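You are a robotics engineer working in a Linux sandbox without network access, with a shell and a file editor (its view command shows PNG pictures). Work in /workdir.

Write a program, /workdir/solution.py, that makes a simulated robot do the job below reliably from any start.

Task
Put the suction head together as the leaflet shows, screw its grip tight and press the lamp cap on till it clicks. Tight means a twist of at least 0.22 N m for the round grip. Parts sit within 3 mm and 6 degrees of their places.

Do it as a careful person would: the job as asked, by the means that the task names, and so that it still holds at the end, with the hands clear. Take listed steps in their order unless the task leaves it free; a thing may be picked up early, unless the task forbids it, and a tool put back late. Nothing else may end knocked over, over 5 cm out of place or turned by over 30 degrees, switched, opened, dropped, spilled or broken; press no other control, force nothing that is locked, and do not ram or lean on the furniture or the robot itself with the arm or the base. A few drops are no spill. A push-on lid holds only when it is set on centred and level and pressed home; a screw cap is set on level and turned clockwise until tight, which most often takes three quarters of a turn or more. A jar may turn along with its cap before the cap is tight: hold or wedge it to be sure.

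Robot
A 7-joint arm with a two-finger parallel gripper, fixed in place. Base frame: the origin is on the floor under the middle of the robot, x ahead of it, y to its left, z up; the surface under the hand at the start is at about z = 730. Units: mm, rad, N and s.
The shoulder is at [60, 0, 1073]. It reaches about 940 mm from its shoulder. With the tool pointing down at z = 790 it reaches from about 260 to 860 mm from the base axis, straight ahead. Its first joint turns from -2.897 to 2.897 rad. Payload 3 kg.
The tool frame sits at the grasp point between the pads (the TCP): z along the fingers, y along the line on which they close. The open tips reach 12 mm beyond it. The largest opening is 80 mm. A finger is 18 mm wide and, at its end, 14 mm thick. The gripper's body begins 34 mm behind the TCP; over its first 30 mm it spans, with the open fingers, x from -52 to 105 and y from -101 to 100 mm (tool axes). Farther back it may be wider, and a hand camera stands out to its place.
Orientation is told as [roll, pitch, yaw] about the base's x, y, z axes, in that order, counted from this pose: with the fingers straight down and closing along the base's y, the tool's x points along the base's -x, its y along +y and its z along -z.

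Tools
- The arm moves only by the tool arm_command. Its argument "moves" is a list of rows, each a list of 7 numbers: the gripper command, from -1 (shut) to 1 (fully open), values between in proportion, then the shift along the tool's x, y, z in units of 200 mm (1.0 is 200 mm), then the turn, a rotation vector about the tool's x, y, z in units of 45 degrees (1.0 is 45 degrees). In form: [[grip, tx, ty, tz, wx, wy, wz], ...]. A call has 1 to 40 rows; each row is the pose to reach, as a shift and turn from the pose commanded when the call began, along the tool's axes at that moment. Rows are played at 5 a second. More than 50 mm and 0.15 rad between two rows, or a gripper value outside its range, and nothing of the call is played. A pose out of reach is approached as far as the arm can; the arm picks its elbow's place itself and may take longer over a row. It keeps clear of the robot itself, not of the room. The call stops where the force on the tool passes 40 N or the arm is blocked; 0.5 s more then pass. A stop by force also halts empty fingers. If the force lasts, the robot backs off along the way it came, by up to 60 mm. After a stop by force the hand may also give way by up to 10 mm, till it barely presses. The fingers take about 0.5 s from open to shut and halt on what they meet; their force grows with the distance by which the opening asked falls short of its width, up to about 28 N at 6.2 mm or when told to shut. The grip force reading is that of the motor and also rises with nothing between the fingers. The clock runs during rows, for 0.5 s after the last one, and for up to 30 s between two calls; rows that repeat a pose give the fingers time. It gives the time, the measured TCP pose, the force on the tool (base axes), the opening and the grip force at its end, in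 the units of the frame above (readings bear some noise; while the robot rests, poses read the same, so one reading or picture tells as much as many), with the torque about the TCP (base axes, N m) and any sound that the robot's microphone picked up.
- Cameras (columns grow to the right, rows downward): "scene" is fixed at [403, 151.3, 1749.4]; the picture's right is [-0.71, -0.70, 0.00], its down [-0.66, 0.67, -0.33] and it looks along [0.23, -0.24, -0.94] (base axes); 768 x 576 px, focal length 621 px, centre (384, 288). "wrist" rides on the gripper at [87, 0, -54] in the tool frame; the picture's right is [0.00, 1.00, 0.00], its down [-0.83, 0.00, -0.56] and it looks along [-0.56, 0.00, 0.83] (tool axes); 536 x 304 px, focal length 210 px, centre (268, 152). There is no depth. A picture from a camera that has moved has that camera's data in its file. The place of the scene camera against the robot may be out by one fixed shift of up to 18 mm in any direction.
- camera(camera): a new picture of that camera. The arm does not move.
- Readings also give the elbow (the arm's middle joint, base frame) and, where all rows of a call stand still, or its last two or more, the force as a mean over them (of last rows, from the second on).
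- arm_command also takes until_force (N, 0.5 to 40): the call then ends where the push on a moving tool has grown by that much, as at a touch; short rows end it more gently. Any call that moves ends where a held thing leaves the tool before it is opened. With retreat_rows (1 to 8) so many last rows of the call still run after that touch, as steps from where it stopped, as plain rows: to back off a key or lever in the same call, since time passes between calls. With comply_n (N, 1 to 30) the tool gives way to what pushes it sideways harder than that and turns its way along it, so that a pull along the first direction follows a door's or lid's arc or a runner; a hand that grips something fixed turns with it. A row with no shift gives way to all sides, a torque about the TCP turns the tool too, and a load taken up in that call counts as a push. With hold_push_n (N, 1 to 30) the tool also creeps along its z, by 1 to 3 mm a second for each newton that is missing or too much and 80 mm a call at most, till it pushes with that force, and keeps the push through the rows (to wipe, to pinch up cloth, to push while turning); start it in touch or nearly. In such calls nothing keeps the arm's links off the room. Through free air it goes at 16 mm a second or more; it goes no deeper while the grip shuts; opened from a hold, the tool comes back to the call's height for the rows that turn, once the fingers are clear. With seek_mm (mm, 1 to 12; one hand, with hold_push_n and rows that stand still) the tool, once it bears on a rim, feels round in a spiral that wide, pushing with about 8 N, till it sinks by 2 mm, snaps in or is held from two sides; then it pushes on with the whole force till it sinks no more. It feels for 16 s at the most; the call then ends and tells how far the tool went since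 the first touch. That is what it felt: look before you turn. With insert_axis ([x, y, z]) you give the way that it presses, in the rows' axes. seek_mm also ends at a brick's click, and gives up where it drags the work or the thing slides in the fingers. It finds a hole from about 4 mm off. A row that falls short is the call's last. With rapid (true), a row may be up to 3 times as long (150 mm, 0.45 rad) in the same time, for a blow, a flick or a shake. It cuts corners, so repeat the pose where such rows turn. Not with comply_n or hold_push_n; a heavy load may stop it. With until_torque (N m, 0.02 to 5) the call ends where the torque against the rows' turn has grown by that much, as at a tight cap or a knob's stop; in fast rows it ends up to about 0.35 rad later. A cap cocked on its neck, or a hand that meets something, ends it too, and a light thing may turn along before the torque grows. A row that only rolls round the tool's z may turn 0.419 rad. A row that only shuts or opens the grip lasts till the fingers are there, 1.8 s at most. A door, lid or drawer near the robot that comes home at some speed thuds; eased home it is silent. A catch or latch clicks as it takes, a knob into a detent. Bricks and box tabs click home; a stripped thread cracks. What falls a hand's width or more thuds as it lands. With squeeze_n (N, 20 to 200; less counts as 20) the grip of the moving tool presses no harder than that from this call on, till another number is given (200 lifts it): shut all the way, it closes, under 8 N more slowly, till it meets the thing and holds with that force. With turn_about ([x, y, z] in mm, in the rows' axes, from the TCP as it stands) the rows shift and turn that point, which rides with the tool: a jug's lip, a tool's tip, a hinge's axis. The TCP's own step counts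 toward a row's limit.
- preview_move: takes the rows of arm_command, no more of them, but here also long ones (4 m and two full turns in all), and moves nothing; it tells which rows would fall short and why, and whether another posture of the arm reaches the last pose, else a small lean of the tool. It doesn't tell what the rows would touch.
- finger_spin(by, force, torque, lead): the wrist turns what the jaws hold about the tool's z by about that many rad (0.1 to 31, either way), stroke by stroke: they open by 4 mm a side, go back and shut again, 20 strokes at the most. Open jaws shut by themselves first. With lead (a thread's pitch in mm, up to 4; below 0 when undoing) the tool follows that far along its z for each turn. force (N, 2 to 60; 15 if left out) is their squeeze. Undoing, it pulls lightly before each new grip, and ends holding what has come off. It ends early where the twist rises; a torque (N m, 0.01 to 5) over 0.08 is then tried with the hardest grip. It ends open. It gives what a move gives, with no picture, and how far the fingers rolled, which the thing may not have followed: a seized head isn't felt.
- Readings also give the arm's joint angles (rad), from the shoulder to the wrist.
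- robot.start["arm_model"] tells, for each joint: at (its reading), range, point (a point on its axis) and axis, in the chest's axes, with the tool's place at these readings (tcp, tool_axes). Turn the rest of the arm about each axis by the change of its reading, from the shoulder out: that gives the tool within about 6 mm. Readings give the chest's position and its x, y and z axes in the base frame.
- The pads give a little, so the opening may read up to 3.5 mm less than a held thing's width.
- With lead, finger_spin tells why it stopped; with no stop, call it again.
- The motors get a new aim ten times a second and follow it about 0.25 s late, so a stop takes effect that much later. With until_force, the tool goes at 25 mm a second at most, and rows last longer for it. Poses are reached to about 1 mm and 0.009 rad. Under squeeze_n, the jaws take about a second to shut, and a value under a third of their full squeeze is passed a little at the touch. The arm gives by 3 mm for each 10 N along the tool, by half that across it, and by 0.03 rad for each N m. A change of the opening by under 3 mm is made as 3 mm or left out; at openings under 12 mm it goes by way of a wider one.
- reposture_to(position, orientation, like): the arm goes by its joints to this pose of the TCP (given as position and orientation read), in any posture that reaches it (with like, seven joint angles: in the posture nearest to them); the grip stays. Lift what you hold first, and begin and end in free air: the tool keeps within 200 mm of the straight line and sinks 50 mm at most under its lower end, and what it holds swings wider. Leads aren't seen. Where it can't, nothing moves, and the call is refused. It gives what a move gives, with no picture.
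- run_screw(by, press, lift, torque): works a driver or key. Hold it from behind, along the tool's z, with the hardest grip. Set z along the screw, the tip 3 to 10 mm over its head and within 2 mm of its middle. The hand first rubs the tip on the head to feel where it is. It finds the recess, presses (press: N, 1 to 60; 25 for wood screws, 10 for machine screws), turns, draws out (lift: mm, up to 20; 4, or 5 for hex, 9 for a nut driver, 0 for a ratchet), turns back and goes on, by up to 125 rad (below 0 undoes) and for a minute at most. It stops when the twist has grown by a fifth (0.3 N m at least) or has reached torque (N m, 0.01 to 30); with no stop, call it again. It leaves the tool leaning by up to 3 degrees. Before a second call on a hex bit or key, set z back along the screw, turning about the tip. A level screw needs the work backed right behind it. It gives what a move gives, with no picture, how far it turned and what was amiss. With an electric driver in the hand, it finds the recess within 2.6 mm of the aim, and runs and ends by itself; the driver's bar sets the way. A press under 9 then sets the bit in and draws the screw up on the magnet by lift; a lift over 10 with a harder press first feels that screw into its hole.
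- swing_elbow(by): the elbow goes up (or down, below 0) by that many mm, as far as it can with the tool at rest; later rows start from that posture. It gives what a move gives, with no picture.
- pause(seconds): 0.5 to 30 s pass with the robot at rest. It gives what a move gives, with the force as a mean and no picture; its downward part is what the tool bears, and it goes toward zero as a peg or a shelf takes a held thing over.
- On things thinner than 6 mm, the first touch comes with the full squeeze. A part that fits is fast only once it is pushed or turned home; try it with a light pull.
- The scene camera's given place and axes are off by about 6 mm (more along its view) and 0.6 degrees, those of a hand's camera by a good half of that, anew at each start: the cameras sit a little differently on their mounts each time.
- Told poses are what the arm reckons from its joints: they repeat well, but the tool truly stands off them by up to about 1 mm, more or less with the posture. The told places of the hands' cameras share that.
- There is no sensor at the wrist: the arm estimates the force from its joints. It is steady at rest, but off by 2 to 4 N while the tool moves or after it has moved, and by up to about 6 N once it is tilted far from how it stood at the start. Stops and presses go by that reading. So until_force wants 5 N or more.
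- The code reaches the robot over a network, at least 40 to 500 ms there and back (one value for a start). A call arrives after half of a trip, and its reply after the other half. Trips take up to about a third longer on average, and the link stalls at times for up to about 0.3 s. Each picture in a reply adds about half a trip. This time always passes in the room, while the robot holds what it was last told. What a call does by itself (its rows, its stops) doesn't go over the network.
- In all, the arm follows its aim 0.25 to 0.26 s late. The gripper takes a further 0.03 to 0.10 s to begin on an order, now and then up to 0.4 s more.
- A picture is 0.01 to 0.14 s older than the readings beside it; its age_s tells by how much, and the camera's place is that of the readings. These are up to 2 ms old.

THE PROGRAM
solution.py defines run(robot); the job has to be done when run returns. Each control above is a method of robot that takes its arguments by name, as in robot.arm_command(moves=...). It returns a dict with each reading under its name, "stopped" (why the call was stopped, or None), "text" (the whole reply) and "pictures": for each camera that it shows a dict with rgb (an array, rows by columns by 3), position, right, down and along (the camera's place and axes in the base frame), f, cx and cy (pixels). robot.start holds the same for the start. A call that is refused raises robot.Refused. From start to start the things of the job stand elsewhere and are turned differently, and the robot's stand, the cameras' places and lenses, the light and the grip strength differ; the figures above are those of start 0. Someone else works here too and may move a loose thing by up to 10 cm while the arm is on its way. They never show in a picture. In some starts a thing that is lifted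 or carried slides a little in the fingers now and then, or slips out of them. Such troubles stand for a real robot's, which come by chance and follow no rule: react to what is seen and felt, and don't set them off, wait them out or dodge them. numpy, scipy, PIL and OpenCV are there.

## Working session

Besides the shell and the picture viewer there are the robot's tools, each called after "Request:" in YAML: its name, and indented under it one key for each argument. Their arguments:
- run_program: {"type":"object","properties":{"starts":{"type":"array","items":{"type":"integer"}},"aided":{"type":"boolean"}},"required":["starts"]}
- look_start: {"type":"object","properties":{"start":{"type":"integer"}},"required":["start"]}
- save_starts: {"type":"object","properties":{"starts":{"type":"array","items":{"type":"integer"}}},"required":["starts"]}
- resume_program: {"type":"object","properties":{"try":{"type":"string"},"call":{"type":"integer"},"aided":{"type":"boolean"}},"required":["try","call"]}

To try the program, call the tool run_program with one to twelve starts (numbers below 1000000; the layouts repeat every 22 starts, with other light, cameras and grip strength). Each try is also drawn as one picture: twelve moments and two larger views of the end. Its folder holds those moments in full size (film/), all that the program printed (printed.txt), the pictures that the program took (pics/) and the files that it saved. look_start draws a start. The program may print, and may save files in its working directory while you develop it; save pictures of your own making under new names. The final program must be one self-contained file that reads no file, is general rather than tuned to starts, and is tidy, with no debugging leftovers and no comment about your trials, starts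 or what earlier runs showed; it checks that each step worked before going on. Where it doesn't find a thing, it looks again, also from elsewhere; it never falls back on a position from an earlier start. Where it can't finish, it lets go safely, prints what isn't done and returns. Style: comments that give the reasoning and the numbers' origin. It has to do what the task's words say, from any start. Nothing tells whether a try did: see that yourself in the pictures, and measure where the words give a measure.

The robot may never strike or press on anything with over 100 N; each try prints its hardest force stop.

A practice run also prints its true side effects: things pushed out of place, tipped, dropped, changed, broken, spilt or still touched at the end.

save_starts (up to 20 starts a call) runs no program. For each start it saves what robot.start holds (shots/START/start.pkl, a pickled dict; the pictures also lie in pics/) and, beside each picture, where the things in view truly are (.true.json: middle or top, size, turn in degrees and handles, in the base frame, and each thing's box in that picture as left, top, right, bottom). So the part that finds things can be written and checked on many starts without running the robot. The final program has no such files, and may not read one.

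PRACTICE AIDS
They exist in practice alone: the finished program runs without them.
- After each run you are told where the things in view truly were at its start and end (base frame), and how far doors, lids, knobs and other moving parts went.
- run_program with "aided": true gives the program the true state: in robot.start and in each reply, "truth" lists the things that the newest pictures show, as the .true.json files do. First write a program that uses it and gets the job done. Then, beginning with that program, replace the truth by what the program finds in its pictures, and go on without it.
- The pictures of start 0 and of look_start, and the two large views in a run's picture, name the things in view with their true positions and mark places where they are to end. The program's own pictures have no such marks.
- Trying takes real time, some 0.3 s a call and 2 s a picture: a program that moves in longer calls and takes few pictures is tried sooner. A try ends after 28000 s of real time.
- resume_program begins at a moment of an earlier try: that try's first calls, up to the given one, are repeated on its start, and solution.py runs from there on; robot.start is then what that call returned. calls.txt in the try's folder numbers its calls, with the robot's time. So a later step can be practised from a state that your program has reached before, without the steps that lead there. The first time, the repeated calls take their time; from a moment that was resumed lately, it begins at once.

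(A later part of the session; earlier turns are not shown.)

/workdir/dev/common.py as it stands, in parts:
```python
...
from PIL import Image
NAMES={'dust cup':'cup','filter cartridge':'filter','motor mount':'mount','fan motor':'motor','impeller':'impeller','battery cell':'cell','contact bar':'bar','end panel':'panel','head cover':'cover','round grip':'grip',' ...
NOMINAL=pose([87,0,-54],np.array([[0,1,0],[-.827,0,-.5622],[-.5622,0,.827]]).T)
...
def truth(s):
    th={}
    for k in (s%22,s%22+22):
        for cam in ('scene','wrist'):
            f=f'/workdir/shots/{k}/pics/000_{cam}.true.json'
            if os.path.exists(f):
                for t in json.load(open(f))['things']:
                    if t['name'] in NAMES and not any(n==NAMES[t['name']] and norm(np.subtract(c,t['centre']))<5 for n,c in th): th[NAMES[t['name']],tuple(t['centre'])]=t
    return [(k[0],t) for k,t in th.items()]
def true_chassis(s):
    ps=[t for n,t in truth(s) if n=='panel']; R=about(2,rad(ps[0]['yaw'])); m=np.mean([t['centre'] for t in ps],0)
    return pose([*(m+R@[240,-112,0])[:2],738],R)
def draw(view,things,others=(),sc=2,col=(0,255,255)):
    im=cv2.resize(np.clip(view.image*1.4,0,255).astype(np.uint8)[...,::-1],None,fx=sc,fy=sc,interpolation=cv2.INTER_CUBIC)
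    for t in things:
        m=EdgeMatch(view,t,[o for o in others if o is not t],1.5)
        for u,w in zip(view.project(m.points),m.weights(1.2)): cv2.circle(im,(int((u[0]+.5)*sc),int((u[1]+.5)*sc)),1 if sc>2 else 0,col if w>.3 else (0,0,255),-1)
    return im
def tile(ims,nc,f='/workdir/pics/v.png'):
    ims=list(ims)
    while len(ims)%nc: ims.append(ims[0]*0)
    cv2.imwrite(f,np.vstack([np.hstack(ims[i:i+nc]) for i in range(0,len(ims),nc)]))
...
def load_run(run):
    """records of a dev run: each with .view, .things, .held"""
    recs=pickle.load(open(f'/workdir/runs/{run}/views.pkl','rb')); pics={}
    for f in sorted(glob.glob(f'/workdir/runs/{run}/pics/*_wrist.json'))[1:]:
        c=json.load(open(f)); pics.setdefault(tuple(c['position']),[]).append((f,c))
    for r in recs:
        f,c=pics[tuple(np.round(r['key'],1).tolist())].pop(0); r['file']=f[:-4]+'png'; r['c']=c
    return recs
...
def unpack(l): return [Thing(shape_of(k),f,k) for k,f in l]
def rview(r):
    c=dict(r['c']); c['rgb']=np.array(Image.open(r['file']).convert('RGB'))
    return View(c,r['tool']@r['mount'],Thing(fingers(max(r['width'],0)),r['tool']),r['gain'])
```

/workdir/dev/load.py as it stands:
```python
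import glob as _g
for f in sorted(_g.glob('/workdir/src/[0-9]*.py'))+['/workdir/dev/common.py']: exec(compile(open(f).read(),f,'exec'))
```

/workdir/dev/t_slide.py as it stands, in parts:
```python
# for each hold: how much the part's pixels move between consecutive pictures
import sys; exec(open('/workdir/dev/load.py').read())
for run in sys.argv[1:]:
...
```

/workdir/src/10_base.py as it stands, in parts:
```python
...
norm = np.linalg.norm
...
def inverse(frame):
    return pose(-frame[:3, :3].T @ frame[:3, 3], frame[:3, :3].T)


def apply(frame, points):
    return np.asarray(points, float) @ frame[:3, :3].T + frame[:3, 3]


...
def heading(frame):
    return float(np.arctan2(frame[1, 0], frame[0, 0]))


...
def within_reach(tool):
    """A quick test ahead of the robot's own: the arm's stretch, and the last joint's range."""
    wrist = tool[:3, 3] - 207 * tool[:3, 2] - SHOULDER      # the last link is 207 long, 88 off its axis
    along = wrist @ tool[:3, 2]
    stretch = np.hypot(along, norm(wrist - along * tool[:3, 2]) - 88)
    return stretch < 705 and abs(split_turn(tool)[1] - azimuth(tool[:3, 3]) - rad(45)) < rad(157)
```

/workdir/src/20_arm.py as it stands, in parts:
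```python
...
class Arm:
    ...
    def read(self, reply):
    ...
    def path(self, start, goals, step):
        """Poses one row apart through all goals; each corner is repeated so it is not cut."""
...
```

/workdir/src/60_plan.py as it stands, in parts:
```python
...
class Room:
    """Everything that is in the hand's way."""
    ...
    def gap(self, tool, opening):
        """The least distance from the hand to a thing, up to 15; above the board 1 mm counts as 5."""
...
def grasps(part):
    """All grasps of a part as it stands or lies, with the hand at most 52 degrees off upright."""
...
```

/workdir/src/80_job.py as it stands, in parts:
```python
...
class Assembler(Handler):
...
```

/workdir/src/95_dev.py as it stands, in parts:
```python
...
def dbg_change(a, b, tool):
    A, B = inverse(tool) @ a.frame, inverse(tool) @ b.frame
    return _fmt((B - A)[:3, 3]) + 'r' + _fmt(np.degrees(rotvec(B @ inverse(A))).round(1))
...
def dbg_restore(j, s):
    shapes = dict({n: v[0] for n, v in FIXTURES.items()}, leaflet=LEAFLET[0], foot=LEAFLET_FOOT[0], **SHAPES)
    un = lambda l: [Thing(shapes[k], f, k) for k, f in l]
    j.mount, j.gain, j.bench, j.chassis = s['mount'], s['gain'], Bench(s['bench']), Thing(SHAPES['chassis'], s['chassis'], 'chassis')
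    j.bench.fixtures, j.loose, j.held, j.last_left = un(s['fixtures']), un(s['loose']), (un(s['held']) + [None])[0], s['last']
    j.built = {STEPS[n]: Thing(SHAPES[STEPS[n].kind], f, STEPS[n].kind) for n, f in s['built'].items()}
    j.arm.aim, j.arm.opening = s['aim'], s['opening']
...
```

```bash
cd /workdir; cat > dev/t_slide2.py <<'E'
import sys; exec(open('/workdir/dev/load.py').read())
ims=[]
for run in sys.argv[1:]:
    recs=load_run(run); prev=None
    for n,r in enumerate(recs):
        if not r['held']: prev=None; continue
        v=rview(r); part=unpack(r['held'])[0]
        if prev and prev[1].kind==part.kind and not prev[2]:
            pv=prev[0]
            def e(im):
                l=np.log(im+8); g=np.hypot(cv2.Sobel(l,-1,1,0),cv2.Sobel(l,-1,0,1)).max(-1); return np.clip(g*330,0,255).astype(np.uint8)
            a,b=e(pv.image),e(v.image)
            im=np.dstack([b,b,a])[::-1,::-1][0:200,208:328]
            im=cv2.resize(im,None,fx=1.6,fy=1.6); cv2.putText(im,f'{run[-2:]} {n} {part.kind}',(2,14),0,.5,(0,255,255),1); ims.append(im)
            prev=v,part,True
        elif not prev or prev[1].kind!=part.kind: prev=v,part,False
tile(ims,9)
E
python3 dev/t_slide2.py 012_start8 012_start6 012_start3
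```

```text
(no output)
```

View /workdir/pics/v.png

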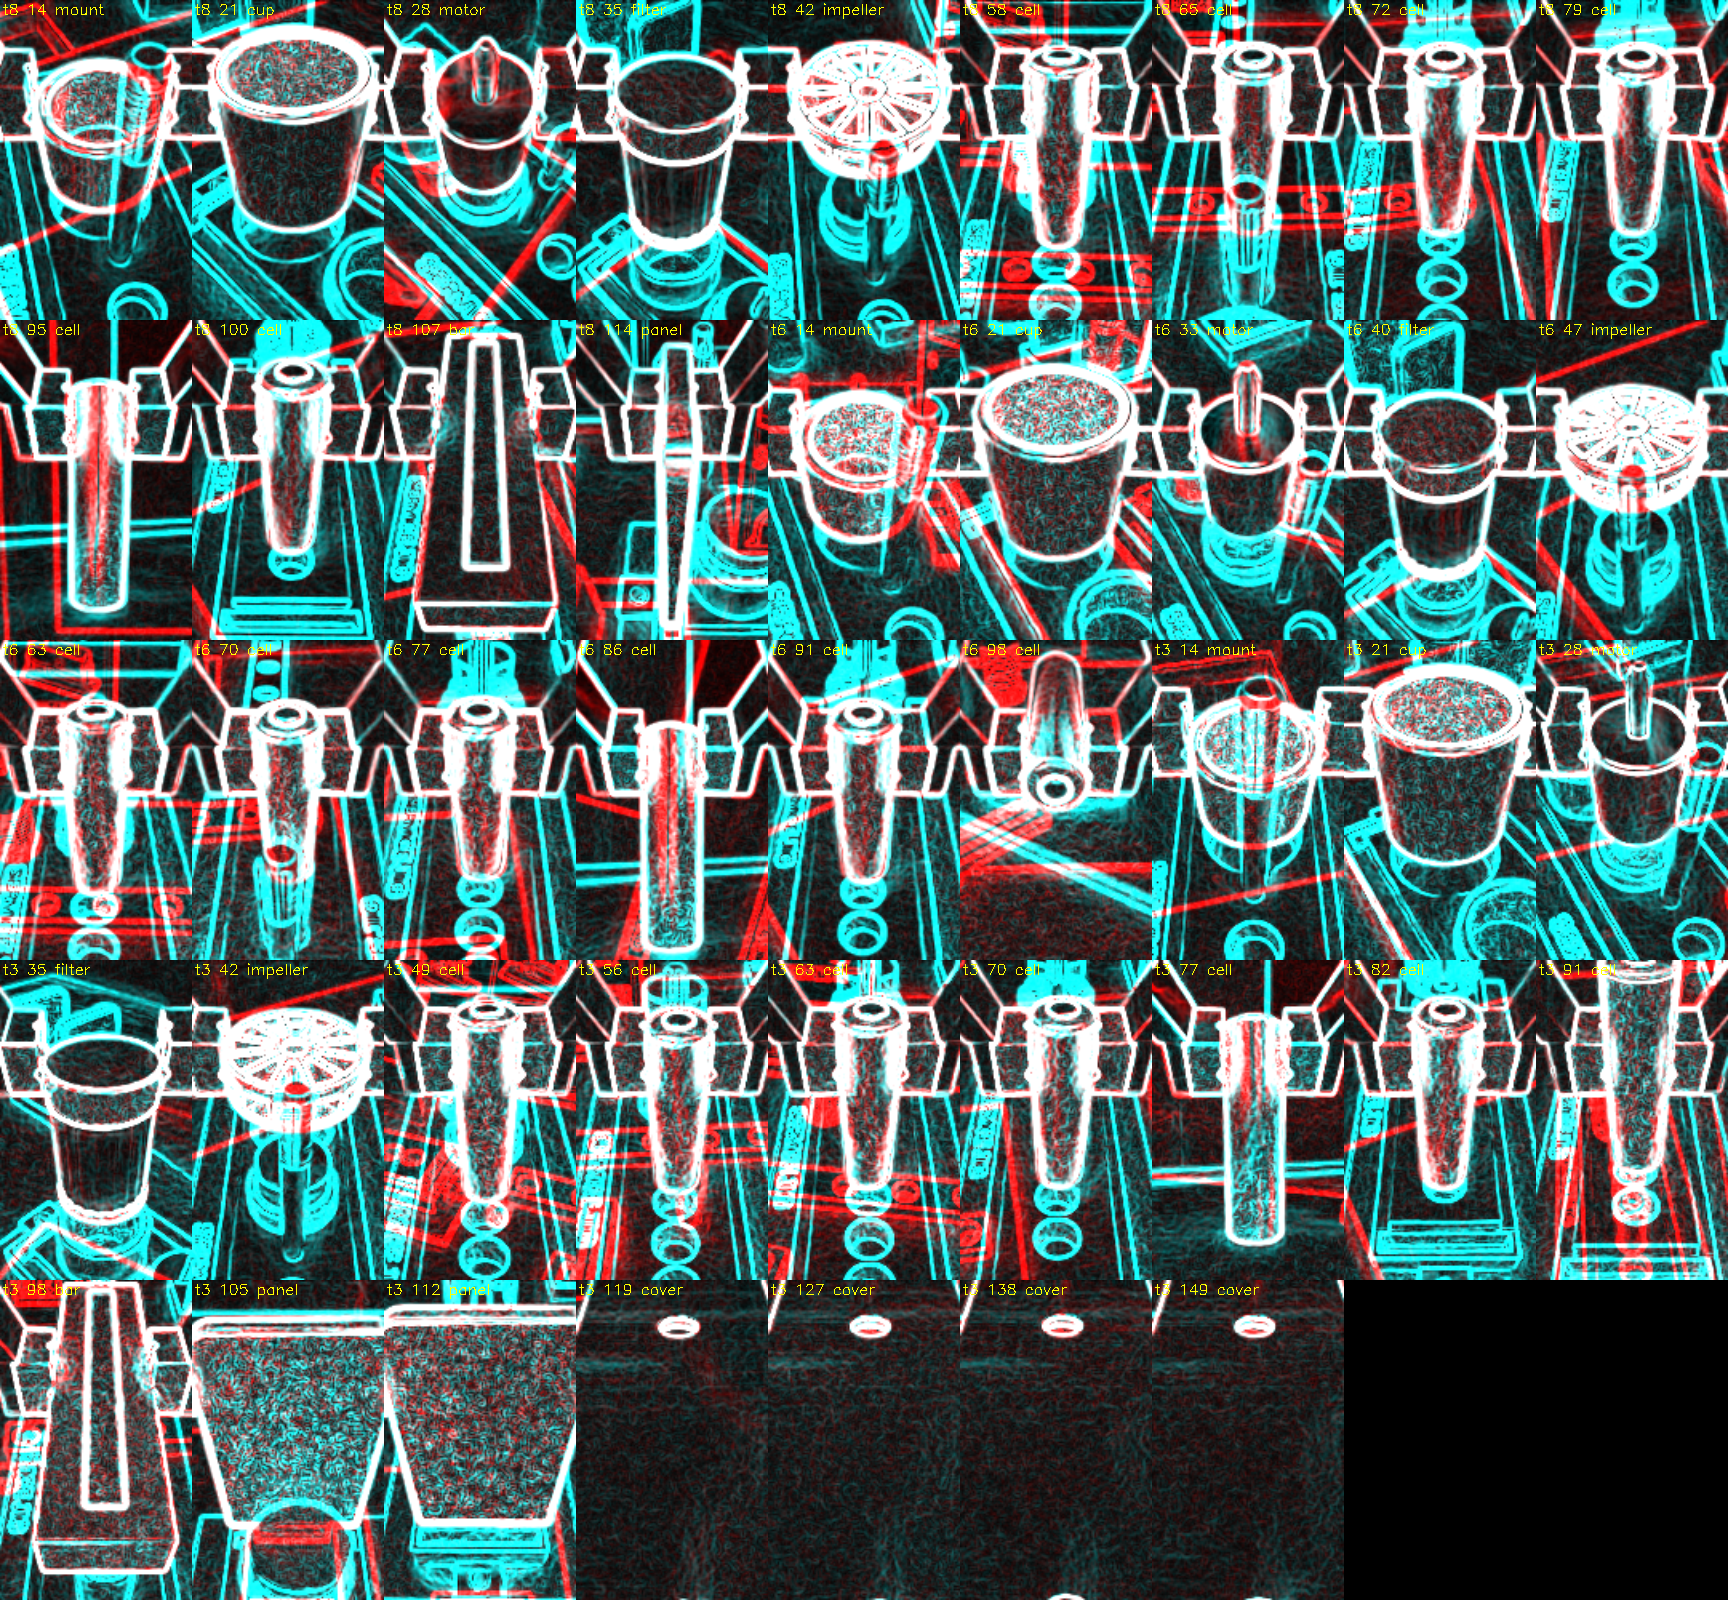

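```bash
cd /workdir; cat > dev/t_h3.py <<'E'
import sys; exec(open('/workdir/dev/load.py').read())
ims=[]
for a in sys.argv[1:]:
    run,t=a.split(':'); recs=load_run(run)
    for r in [r for r in recs if r['held'] and abs(r['t']-float(t))<1.2][:1]:
        v=rview(r); part=unpack(r['held'])[0]; others=unpack(r['things']); tool=r['tool']
        fit=functools.partial(fit_edges,views=[v],others=others,axes=tool[:3,:3],pivot=tool[:3,3])
        seen=fit(part,slack=(0.25,0.05,0.05,0.02,0.1,0.02))
        slid=fit(fit(part,slack=(2,0,5,0,5,0),wide=16),slack=(0.5,0.05,1,0.02,1.5,0.02))
        for th in ([],[seen],[slid]):
            im=draw(v,th,others,sc=5)[::-1,::-1][50:900,1160:1520]; ims.append(im)
        print(dbg_change(part,slid,tool))
tile(ims,6)
E
python3 dev/t_h3.py 012_start5:392 012_start5:396 012_start3:499 012_start8:541
```

```text
[-7.16,0.01,1.19]r[-0.0,-3.8,-0.0]
[-8.91,-0.01,1.04]r[0.0,-5.4,0.0]
[-6.6,-0.01,0.94]r[-0.0,-3.6,0.0]
[1.36,-0.06,-1.57]r[0.0,-1.0,-0.0]
```

View /workdir/pics/v.png

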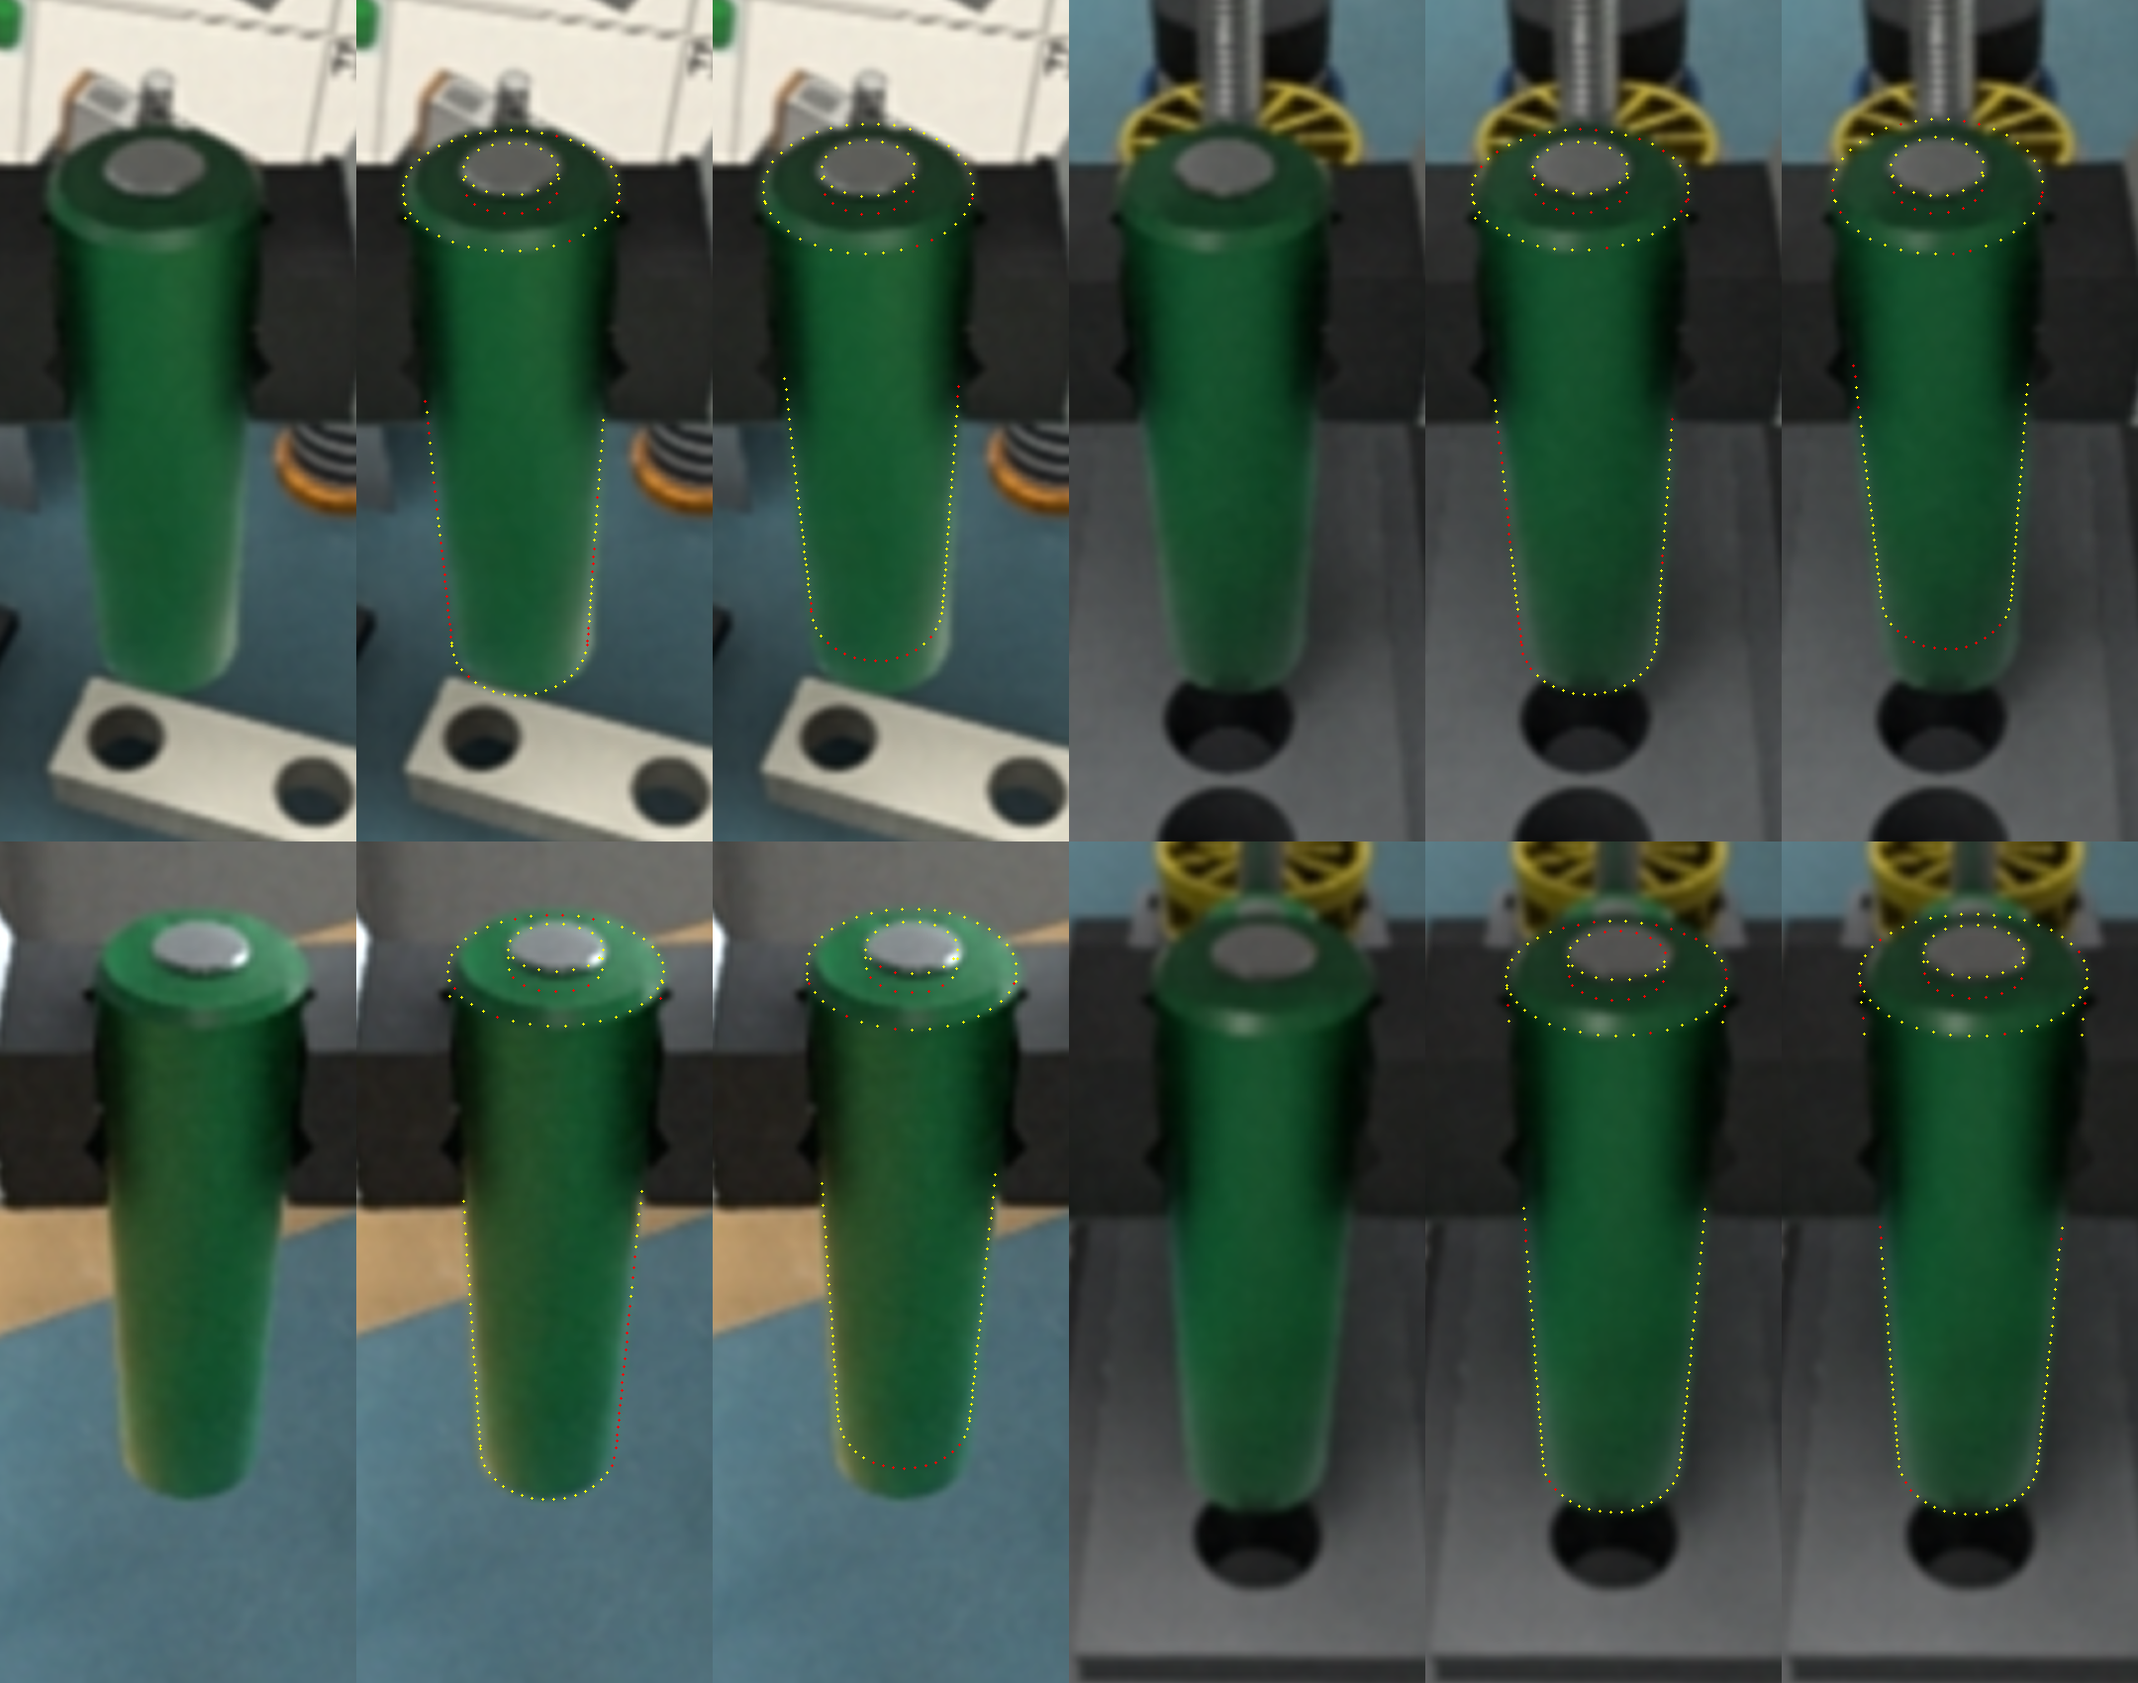

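```bash
cd /workdir; sed -n 46,58p runs/012_start1/log.txt | cut -c1-250; cat dev/t_plan.py; python3 - <<'E'
import pickle,numpy as np
s=pickle.load(open('/workdir/shots/0/start.pkl','rb')); m=s['arm_model']
import pprint; pprint.pprint(m,width=200)
E
```

```text
129   lowered left 0.04 off [0.18,0.57] [0.3,-0.5,1.2] 
131   chassis [-0.09,-0.16,0.26]r[0.0,-0.0,-0.0] 0.68
131   seated [0.86,0.84,-0.31] 0.49 0.72
131 STEP motor -41.00
131   call 91
141   find motor motor@[859.3,248.9,744.6]/90 1386.89 0.51
141 TROUBLE the motor cannot be reached | 
141 STEP motor -41.00
141   call 98
161   find motor motor@[859.3,249.1,744.7]/90 1509.50 0.51
161 TROUBLE the motor cannot be reached | 
161 STEP motor -41.00
161   call 110
exec(open('/workdir/dev/load.py').read())
import sys
class Dummy: start=dict(orientation=[0,0,0],position=[400,0,1000],force=[0,0,0],grip_width=80,t=0,text='')
def world(s):
    J=Assembler(Dummy()); CH=true_chassis(s); J.bench=Bench(CH); J.chassis=Thing(SHAPES['chassis'],CH,'chassis')
    sl=CH@pose([70,0,0]); J.bench.fixtures+=[Thing(LEAFLET[0],sl@LEAFLET[1],'leaflet')]
    J.loose=[Thing(SHAPES[n],pose([*t['centre'][:2],t['foot_top_z'][0]],about(2,rad(t['yaw']))),n) for n,t in truth(s) if not t['tilt']]
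    return J
def sim(J,step,part):
    for n in range(5):
        t0=time.time(); g=next(J.choose_grasps(step,part),None)
        if not g: print('   NONE',round(time.time()-t0,1)); return
        g,o=g; tool=part.frame@g.in_part; J.loose=[p for p in J.loose if p is not part]
        J.held=part.at(inverse(g.in_part)); J.arm.width=g.width
        ways=J.seatings(step,g.in_part,g.width,J.room())
        msg=f"   {step.kind} side {side_down(part)} pitch {np.degrees(g.pitch):.0f} at {g.in_part[:3,3].round(1)} tilt {np.degrees(np.arcsin(tool[2,0])):.0f} yaw-az {np.degrees(split_turn(tool)[1]-azimuth(tool[:3,3])):.0f} t {time.time()-t0:.1f}"
        if ways: print(msg,'FIT'); J.held=None; return
        tools=list(itertools.islice(J.resting_places(),10))
        if not tools: print(msg,'no place'); J.held=None; return
        t=next((t for t in tools if J.gets_on(step,J.bench.resting(J.carried(t)[0]))),tools[0]); p=J.carried(t)[0]
        print(msg,f"-> at {J.bench.local(p.middle).round()} lean {np.degrees(lean(p.frame)):.0f} tilt {np.degrees(np.arcsin(t[2,0])):.0f} t {time.time()-t0:.1f}")
        part=J.bench.resting(p); J.loose.append(part); J.held=None
if __name__=='__main__':
  for spec in sys.argv[1:]:
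    s,kind,x,y,az,ln=spec.split(','); J=world(int(s)); print(spec)
    for step in STEPS:
        ps=[p for p in J.loose if p.kind==step.kind]
        if ps: J.loose.remove(ps[0])
        if step.kind==kind:
            part=Thing(SHAPES[kind],pose([float(x),float(y),750],about(2,rad(float(az)))@about(1,rad(float(ln)))),kind); part=part.at(shifted(part.frame,part.frame[:3,3]-part.middle))
            part=J.bench.resting(part); J.loose.append(part); sim(J,step,part); break
        J.built[step]=Thing(SHAPES[step.kind],J.seat(step),step.kind)
{'at': [0.65921, -0.36146, 0.00977, 2.53928, 0.00436, 0.96377, 0.66567],
 'axis': [[0.0, 0.0, 1.0], [-0.6125, 0.7905, 0.0], [-0.2795, -0.2166, 0.9354], [-0.6197, 0.7848, -0.0035], [0.6458, 0.5074, -0.5704], [-0.6178, 0.7863, 0.0001], [-0.0001, 0.0, -1.0]],
 'point': [[60.0, 0.0, 0.0], [60.0, 0.0, 0.0], [-28.3, -68.4, 295.6], [32.2, -20.5, 324.8], [317.0, 203.7, 173.5], [317.0, 203.7, 173.5], [386.2, 258.1, 66.5]],
 'range': [[-2.86234, 2.86234], [-1.72788, 1.72788], [-2.86234, 2.86234], [0.10472, 3.03687], [-2.86234, 2.86234], [-0.57596, 3.12414], [-3.64774, 2.07694]],
 'slides': [False, False, False, False, False, False, False],
 'tcp': [386.2, 258.1, -33.5],
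 'tool_axes': [[-1.0, -0.0003, 0.0001], [-0.0003, 1.0, 0.0], [-0.0001, 0.0, -1.0]]}
```

```bash
cd /workdir; cat > dev/t_snap.py <<'E'
exec(open('/workdir/dev/load.py').read())
class Dummy: start=dict(orientation=[0,0,0],position=[400,0,1000],force=[0,0,0],grip_width=80,t=0,text='')
def snap(run,call):
    s=pickle.load(open(f'/workdir/runs/{run}/snaps.pkl','rb')); J=Assembler(Dummy()); dbg_restore(J,s[call]); return J
E
cat > /tmp/a.py <<'E'
exec(open('/workdir/dev/t_snap.py').read())
J=snap('012_start1',98); part=[p for p in J.loose if p.kind=='motor'][0]; print(part.frame.round(2), part.middle)
room=J.room(part); own=Room(room.bench,[part]); G=grasps(part); print(len(G))
R=[g for g in G if within_reach(part.frame@g.in_part)]; print(len(R))
rows=[]
for g in R:
    tool=part.frame@g.in_part
    gaps=[(round(room.gap(tool,g.width+sp),1),round(own.gap(tool,g.width+sp),1)) for sp in (18,9)]
    rows.append((max(min(a,3*b) for a,b in gaps),np.degrees(g.pitch).round(),g.in_part[:3,3].round(1),tool[:3,2].round(2),round(tool[2,1],2),gaps))
rows.sort(key=lambda r:-r[0])
for r in rows[:12]: print(r)
print([(f.kind,f.frame[:3,3].round()) for f in J.bench.fixtures])
E
python3 /tmp/a.py
```

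```text
[[  0.     0.03   1.   831.78]
 [ -0.     1.    -0.03 249.69]
 [ -1.     0.     0.   744.56]
 [  0.     0.     0.     1.  ]] [859.26449693 248.87156229 744.56267394]
5010
1610
(np.float64(3.5), np.float64(112.0), array([-9.7,  0. , 30.5]), array([ 0.38, -0.01, -0.92]), np.float64(0.0), [(np.float64(0.5), np.float64(9.1)), (np.float64(3.5), np.float64(4.7))])
(np.float64(2.7), np.float64(112.0), array([-6.5,  0. , 29.8]), array([ 0.38, -0.01, -0.92]), np.float64(0.0), [(np.float64(0.5), np.float64(9.1)), (np.float64(2.7), np.float64(4.6))])
(np.float64(2.6), np.float64(112.0), array([-8.3,  0. , 31.1]), array([ 0.38, -0.01, -0.92]), np.float64(0.0), [(np.float64(0.5), np.float64(9.1)), (np.float64(2.6), np.float64(4.6))])
(np.float64(2.2), np.float64(112.0), array([-9.7,  0. , 32.5]), array([ 0.38, -0.01, -0.92]), np.float64(0.0), [(np.float64(0.5), np.float64(9.1)), (np.float64(2.2), np.float64(4.6))])
(np.float64(2.1), np.float64(112.0), array([-3.7,  0. , 29. ]), array([ 0.38, -0.01, -0.92]), np.float64(0.0), [(np.float64(0.6), np.float64(9.1)), (np.float64(2.1), np.float64(4.6))])
(np.float64(1.9), np.float64(112.0), array([-8.3,  0. , 29.1]), array([ 0.38, -0.01, -0.92]), np.float64(0.0), [(np.float64(0.5), np.float64(9.1)), (np.float64(1.9), np.float64(4.6))])
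(np.float64(1.7), np.float64(112.0), array([-9.7,  0. , 28.5]), array([ 0.38, -0.01, -0.92]), np.float64(0.0), [(np.float64(0.5), np.float64(9.2)), (np.float64(1.7), np.float64(4.7))])
(np.float64(1.5), np.float64(112.0), array([-8.3,  0. , 33.1]), array([ 0.38, -0.01, -0.92]), np.float64(0.0), [(np.float64(0.5), np.float64(9.1)), (np.float64(1.5), np.float64(4.6))])
(np.float64(1.3), np.float64(112.0), array([-6.5,  0. , 31.8]), array([ 0.38, -0.01, -0.92]), np.float64(0.0), [(np.float64(0.5), np.float64(9.1)), (np.float64(1.3), np.float64(4.6))])
(np.float64(1.2), np.float64(120.0), array([-9.1,  0. , 35.2]), array([ 0.5 , -0.01, -0.87]), np.float64(0.0), [(np.float64(0.4), np.float64(9.1)), (np.float64(1.2), np.float64(4.6))])
(np.float64(0.9), np.float64(112.0), array([-6.5,  0. , 27.8]), array([ 0.38, -0.01, -0.92]), np.float64(0.0), [(np.float64(0.6), np.float64(9.1)), (np.float64(0.9), np.float64(4.6))])
(np.float64(0.7), np.float64(112.0), array([-3.7,  0. , 31. ]), array([ 0.38, -0.01, -0.92]), np.float64(0.0), [(np.float64(0.5), np.float64(9.1)), (np.float64(0.7), np.float64(4.6))])
[('rack', array([ 661., -286.,  738.])), ('stand', array([753., 240., 738.])), ('label', array([512.,  -0., 738.])), ('leaflet', array([846., -12., 730.])), ('foot', array([846., -12., 730.]))]
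```

View /workdir/runs/012_start1/film.png

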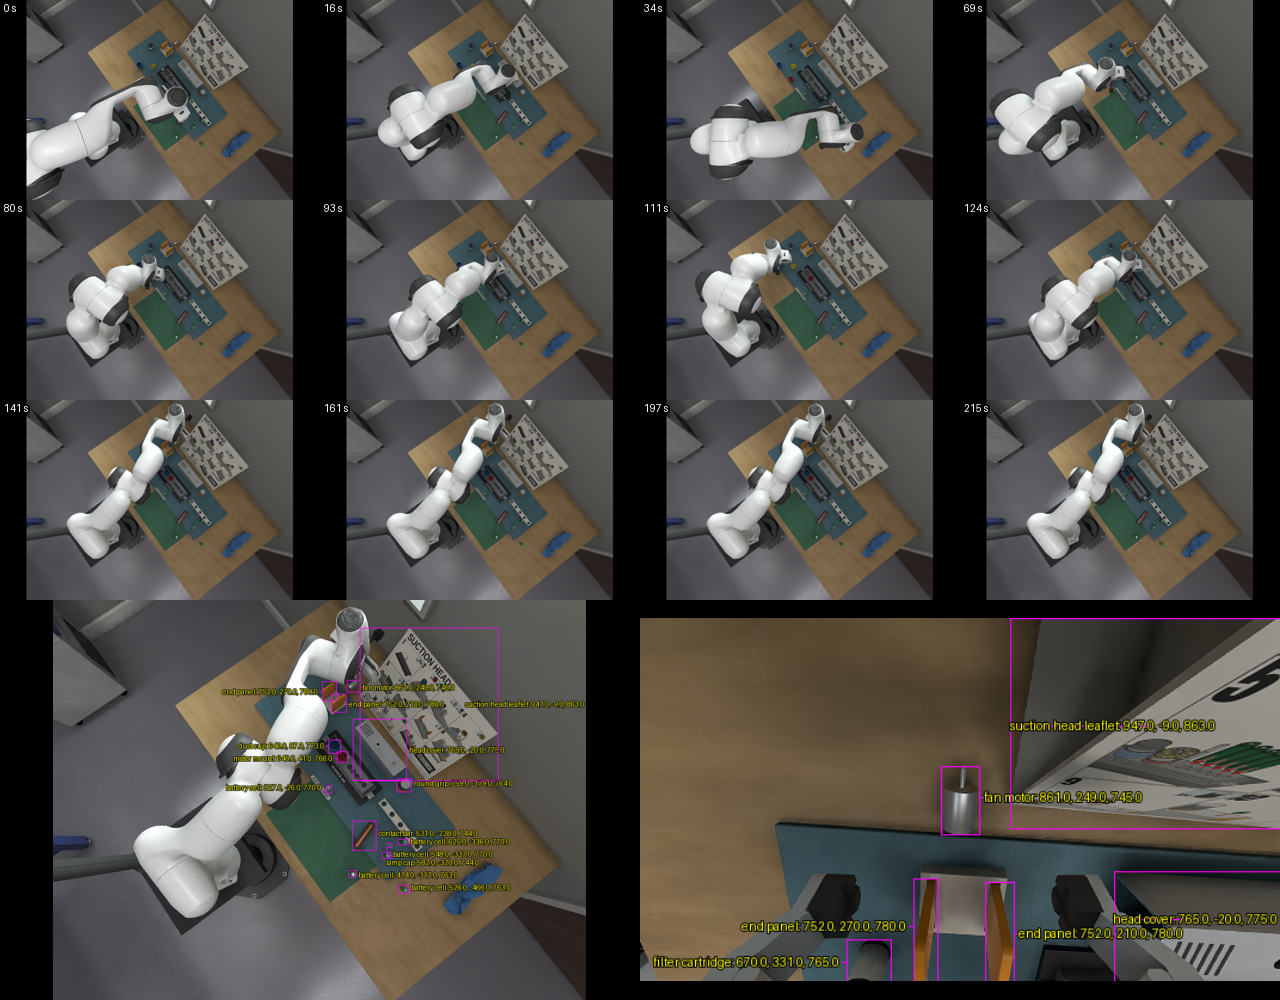

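```bash
cd /workdir; cat > /tmp/a.py <<'E'
exec(open('/workdir/dev/load.py').read())
for s in range(22):
    CH=true_chassis(s); out=[]
    for k in (s,s+22):
      for cam in ('scene','wrist'):
        f=f'/workdir/shots/{k}/pics/000_{cam}.true.json'
        if os.path.exists(f):
            for t in json.load(open(f))['things']:
                if 'leaflet' in t['name'] or (t['name']=='fan motor' and (t['tilt'] or norm(np.subtract(t['centre'][:2],[60,0]))>790)):
                    o=(t['name'][-7:],apply(inverse(CH),t['centre']).round().tolist(),round(t['yaw']-np.degrees(heading(CH))),round(norm(np.subtract(t['centre'][:2],[60,0]))))
                    if o not in out: out.append(o)
    print(s,round(np.degrees(heading(CH))),out)
print(t, [x for x in json.load(open('/workdir/shots/1/pics/000_scene.true.json'))['things'] if 'leaf' in x['name']])
E
python3 /tmp/a.py
```

```text
0 -90 [('n motor', [-318.0, 172.0, 28.0], 233, 798)]
1 -90 [('n motor', [-249.0, 221.0, 7.0], 179, 839)]
2 -90 []
3 -90 []
4 -45 []
5 -45 [('n motor', [-357.0, 87.0, 28.0], 142, 836)]
6 -90 []
7 -90 []
8 -90 [('n motor', [-336.0, 143.0, 28.0], 130, 797)]
9 -90 [('n motor', [-318.0, 174.0, 28.0], 219, 800)]
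10 -90 []
11 -90 [('n motor', [-280.0, 230.0, 7.0], 186, 875)]
12 -90 [('n motor', [-212.0, 233.0, 7.0], 180, 840)]
13 -90 [('n motor', [-331.0, 148.0, 28.0], 3, 846)]
14 -90 []
15 -90 []
16 -90 []
17 -45 []
18 -90 [('n motor', [-310.0, 159.0, 28.0], 247, 889)]
19 -90 []
20 -90 [('n motor', [-322.0, 225.0, 7.0], -3, 887)]
21 -90 []
{'name': 'lamp cap', 'centre': [481.0, -269.0, 738.0], 'size': [16.0, 16.0, 13.0], 'yaw': -94.0, 'tilt': 90, 'foot_top_z': [728.0, 748.0], 'box': [207, 84, 217, 94]} []
```

```bash
cd /workdir; for s in 11 12 20; do python3 - <<E
import json,glob
for k in ($s,$s+22):
  for f in glob.glob(f'/workdir/shots/{k}/pics/*.true.json'):
    for t in json.load(open(f))['things']:
        if 'motor' in t['name'] and 'fan' in t['name'] or 'leaf' in t['name'] or 'panel' in t['name']: print(k,t['name'],t['centre'],t['yaw'],t['tilt'],t['size'])
E
done | sort | uniq | head -20; python3 - <<'E'
import cv2,json,numpy as np
ims=[]
for s in (1,11,12,20):
    t=[t for t in json.load(open(f'/workdir/shots/{s}/pics/000_scene.true.json'))['things'] if t['name']=='fan motor']
    im=cv2.imread(f'/workdir/shots/{s}/pics/000_scene.png')
    if not t: 
        s+=22; t=[t for t in json.load(open(f'/workdir/shots/{s}/pics/000_scene.true.json'))['things'] if t['name']=='fan motor']; im=cv2.imread(f'/workdir/shots/{s}/pics/000_scene.png')
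    b=t[0]['box']; c=np.array([(b[0]+b[2])//2,(b[1]+b[3])//2])+100; im=cv2.copyMakeBorder(im,100,100,100,100,0)
    ims.append(cv2.resize(im[c[1]-70:c[1]+70,c[0]-70:c[0]+70],None,fx=3,fy=3,interpolation=cv2.INTER_CUBIC))
cv2.imwrite('/workdir/pics/v.png',np.hstack(ims))
E
```

```text
11 end panel [752.0, 260.0, 780.0] -90.0 0 [8.0, 58.0, 85.0]
11 end panel [752.0, 320.0, 780.0] -90.0 0 [8.0, 58.0, 85.0]
11 fan motor [870.0, 330.0, 745.0] 96.0 90 [30.0, 30.0, 56.0]
12 end panel [752.0, 210.0, 780.0] -90.0 0 [8.0, 58.0, 85.0]
12 end panel [752.0, 270.0, 780.0] -90.0 0 [8.0, 58.0, 85.0]
12 fan motor [873.0, 212.0, 745.0] 90.0 90 [30.0, 30.0, 56.0]
20 end panel [752.0, 260.0, 780.0] -90.0 0 [8.0, 58.0, 85.0]
20 end panel [752.0, 320.0, 780.0] -90.0 0 [8.0, 58.0, 85.0]
20 fan motor [865.0, 372.0, 745.0] -93.0 90 [30.0, 30.0, 56.0]
33 end panel [752.0, 260.0, 780.0] -90.0 0 [8.0, 58.0, 85.0]
33 end panel [752.0, 320.0, 780.0] -90.0 0 [8.0, 58.0, 85.0]
33 fan motor [870.0, 330.0, 745.0] 96.0 90 [30.0, 30.0, 56.0]
34 end panel [752.0, 210.0, 780.0] -90.0 0 [8.0, 58.0, 85.0]
34 end panel [752.0, 270.0, 780.0] -90.0 0 [8.0, 58.0, 85.0]
34 fan motor [873.0, 212.0, 745.0] 90.0 90 [30.0, 30.0, 56.0]
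```

View /workdir/pics/v.png

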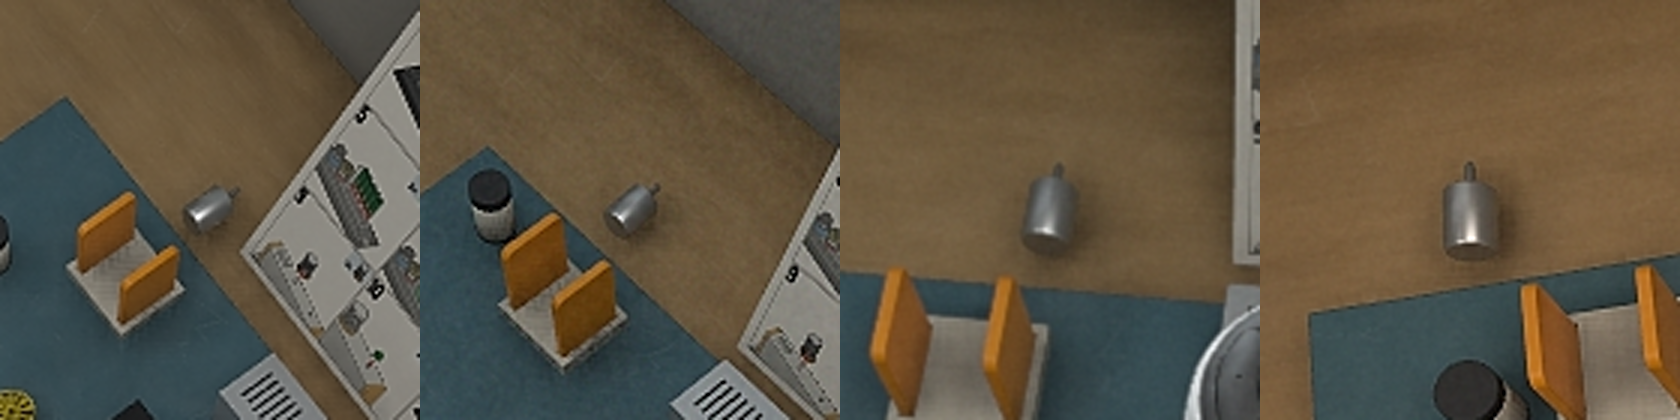

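```bash
cd /workdir; sed -n 212,285p runs/012_start3/log.txt | grep -v "chassis\|call" | cut -c1-200; ls runs/012_start3/*cover* | head -12
```

```text
639   held [0.07,-0.02,-0.0]r[0.0,-0.1,-0.0] 0.83 slid [0.02,-0.02,-0.08]r[0.0,-0.4,-0.0] 0.84 26.40
642   held [0.01,0.01,-0.01]r[0.0,-0.0,-0.0] 0.84 slid [-0.0,0.01,-0.15]r[0.0,-0.3,-0.0] 0.85 26.40
647   lowered left -0.20 off [0.53,1.05] [0.2,-1.5,5.0] 
650   seated [1.06,-0.88,0.25] 0.21 0.89
650 STEP panel -118.00
661   find panel panel@[751.8,260.1,780.0]/0 4020.00 0.74
661  grasp panel@[751.8,260.1,780.0]/0 pitch 0.00 at [0.0,0.0,74.5] opening 76 yaw 90.16 tilt 0.00
666   before grip [0.28,0.45,-0.27] 0.77
674   width 57.60 58 27.00 [0.6,-0.8,0.9]
676   held [-0.07,-0.11,-0.02]r[0.0,0.1,0.0] 0.70 slid [0.01,-0.1,0.1]r[0.0,0.4,0.0] 0.72 57.60
676  seating yaw 90.25 short 0 gap 8.24
680   held [0.03,-0.07,0.02]r[0.0,0.0,-0.0] 0.68 slid [0.49,-0.05,-0.92]r[0.0,0.7,-0.0] 0.64 57.60
683   held [-0.1,-0.05,0.01]r[0.0,-0.0,-0.0] 0.70 slid [-0.82,-0.06,-4.34]r[0.0,-0.8,-0.0] 0.62 57.60
687   lowered left -0.46 off [-0.81,-0.62] [1.1,-1.5,1.8] 
690   seated [-0.2,1.26,-0.76] 0.08 0.78
690 STEP panel 118.00
701   find panel panel@[751.8,320.0,780.0]/0 4392.78 0.76
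701  grasp panel@[751.8,320.0,780.0]/0 pitch 0.00 at [0.0,0.0,72.5] opening 76 yaw 90.09 tilt 0.00
705   before grip [0.4,0.51,-0.25] 0.76
712   width 57.60 58 27.40 [0.0,-2.1,2.2]
714   held [-0.56,-0.01,-0.03]r[-0.0,-0.0,0.0] 0.81 slid [-0.6,-0.01,0.02]r[-0.0,0.1,0.0] 0.81 57.60
714  seating yaw 90.30 short 0 gap 15
718   held [0.23,0.01,-0.01]r[-0.0,0.1,0.0] 0.80 slid [0.43,0.01,0.09]r[-0.0,0.5,0.0] 0.82 57.60
722   held [0.13,0.0,-0.01]r[-0.0,0.1,0.0] 0.81 slid [0.25,0.0,0.07]r[-0.0,0.3,0.0] 0.82 57.60
726   lowered left -0.31 off [-0.2,0.01] [-0.8,-1.1,2.3] 
729   seated [0.28,0.57,-0.33] 0.62 0.77
729 STEP cover 0
740   find cover cover@[768.2,102.5,775.9]/0 22034.87 0.83
740  grasp cover@[768.2,102.5,775.9]/0 pitch 0.00 at [0.0,0.0,62.5] opening 76 yaw 81.67 tilt 0.00
745   before grip [0.11,0.92,-0.6] 0.90
754   width 58.10 58 27.10 [1.7,-2.1,1.4]
756   held [-0.08,0.01,0.04]r[-0.0,-0.1,0.0] 0.77 slid [1.22,0.0,0.13]r[-0.0,-0.0,0.0] 0.78 58.10
756  seating yaw 90.23 short 0 gap 11.34
759   held [-0.09,-0.02,0.02]r[0.0,-0.0,0.0] 0.74 slid [0.94,-0.01,0.07]r[0.0,0.0,0.0] 0.73 58.10
763   held [-0.12,-0.0,0.02]r[0.0,-0.0,0.0] 0.75 slid [1.03,0.0,0.06]r[0.0,0.0,0.0] 0.72 58.10
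776   lowered left 33.26 off [0.61,0.04] [-1.3,-0.1,-1.0] 
793   lowered left 32.89 off [3.0,-0.0] [2.1,0.9,6.1] mean force: [0.57,-1.46,5.4] | the tool went since the first touch: [-2.4,-3.6,-0.2]
798   held [0.01,-0.0,-0.0]r[0.0,-0.0,0.0] 0.09 slid [-1.45,-0.0,-1.66]r[-0.0,-0.4,-0.0] 0.15 58.10
798 TROUBLE the cover does not sit in the jaws as it should | 
798 STEP cover 0
800    preview would fall short: row 14,15 (row 14: joint 2,7 at its end (1 is at the shoulder); short by 3.0 mm and 0.646 rad; another posture of the arm reaches the last pose)
800  put down cover@[541.6,-210.5,775.6]/0 yaw -60.00 tilt 0.00
812   touched down 8.91
824   find cover cover@[542.2,-214.3,776.2]/0 19384.67 0.82
824  grasp cover@[542.2,-214.3,776.2]/0 pitch 0.00 at [0.0,0.0,62.5] opening 76 yaw -57.29 tilt 0.00
830   before grip [0.87,-0.24,-0.49] 0.88
837   width 57.80 58 26.60 [-0.3,-2.0,0.4]
839   held [0.02,-0.06,0.01]r[0.0,0.0,-0.0] 0.65 slid [-0.2,-0.06,0.07]r[0.0,-0.4,-0.0] 0.66 57.80
839  seating yaw 90.22 short 0 gap 11.12
846   held [-0.0,-0.0,0.01]r[-0.0,0.0,-0.0] 0.63 slid [0.87,0.0,0.17]r[0.0,0.3,-0.0] 0.64 57.80
851   held [-0.05,-0.01,0.03]r[0.0,-0.0,-0.0] 0.62 slid [0.37,-0.04,0.13]r[0.0,-0.1,-0.0] 0.63 57.80
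857   lowered left 61.49 off [0.2,2.31] [2.0,-0.5,-2.1] 
862   lowered left 43.29 off [-8.35,9.65] [1.3,-2.8,-1.0] mean force: [1.69,-2.71,3.27] | the tool went since the first touch: [4.4,-0.9,-19.0] | stopped in row 3: it sank and bears again,or is held f
867   held [0.06,-0.02,0.01]r[0.0,-0.0,-0.0] 0.22 slid [-7.82,-0.06,-0.01]r[0.0,-9.0,-0.0] 0.71 58.10
867   SLID
869   held [0.07,-0.05,-0.01]r[0.0,0.0,-0.0] 0.74 slid [-0.16,-0.05,-0.04]r[0.0,0.2,-0.0] 0.76 58.10
runs/012_start3/o134_review_cover.jpg
runs/012_start3/o135_review_cover.jpg
runs/012_start3/o136_above_cover.jpg
runs/012_start3/o137_held_cover.jpg
runs/012_start3/o138_held_cover.jpg
runs/012_start3/o139_hover_cover.jpg
runs/012_start3/o140_held_cover.jpg
runs/012_start3/o141_hover_cover.jpg
runs/012_start3/o142_held_cover.jpg
runs/012_start3/o143_down_cover.jpg
runs/012_start3/o144_review_cover.jpg
runs/012_start3/o145_review_cover.jpg
```

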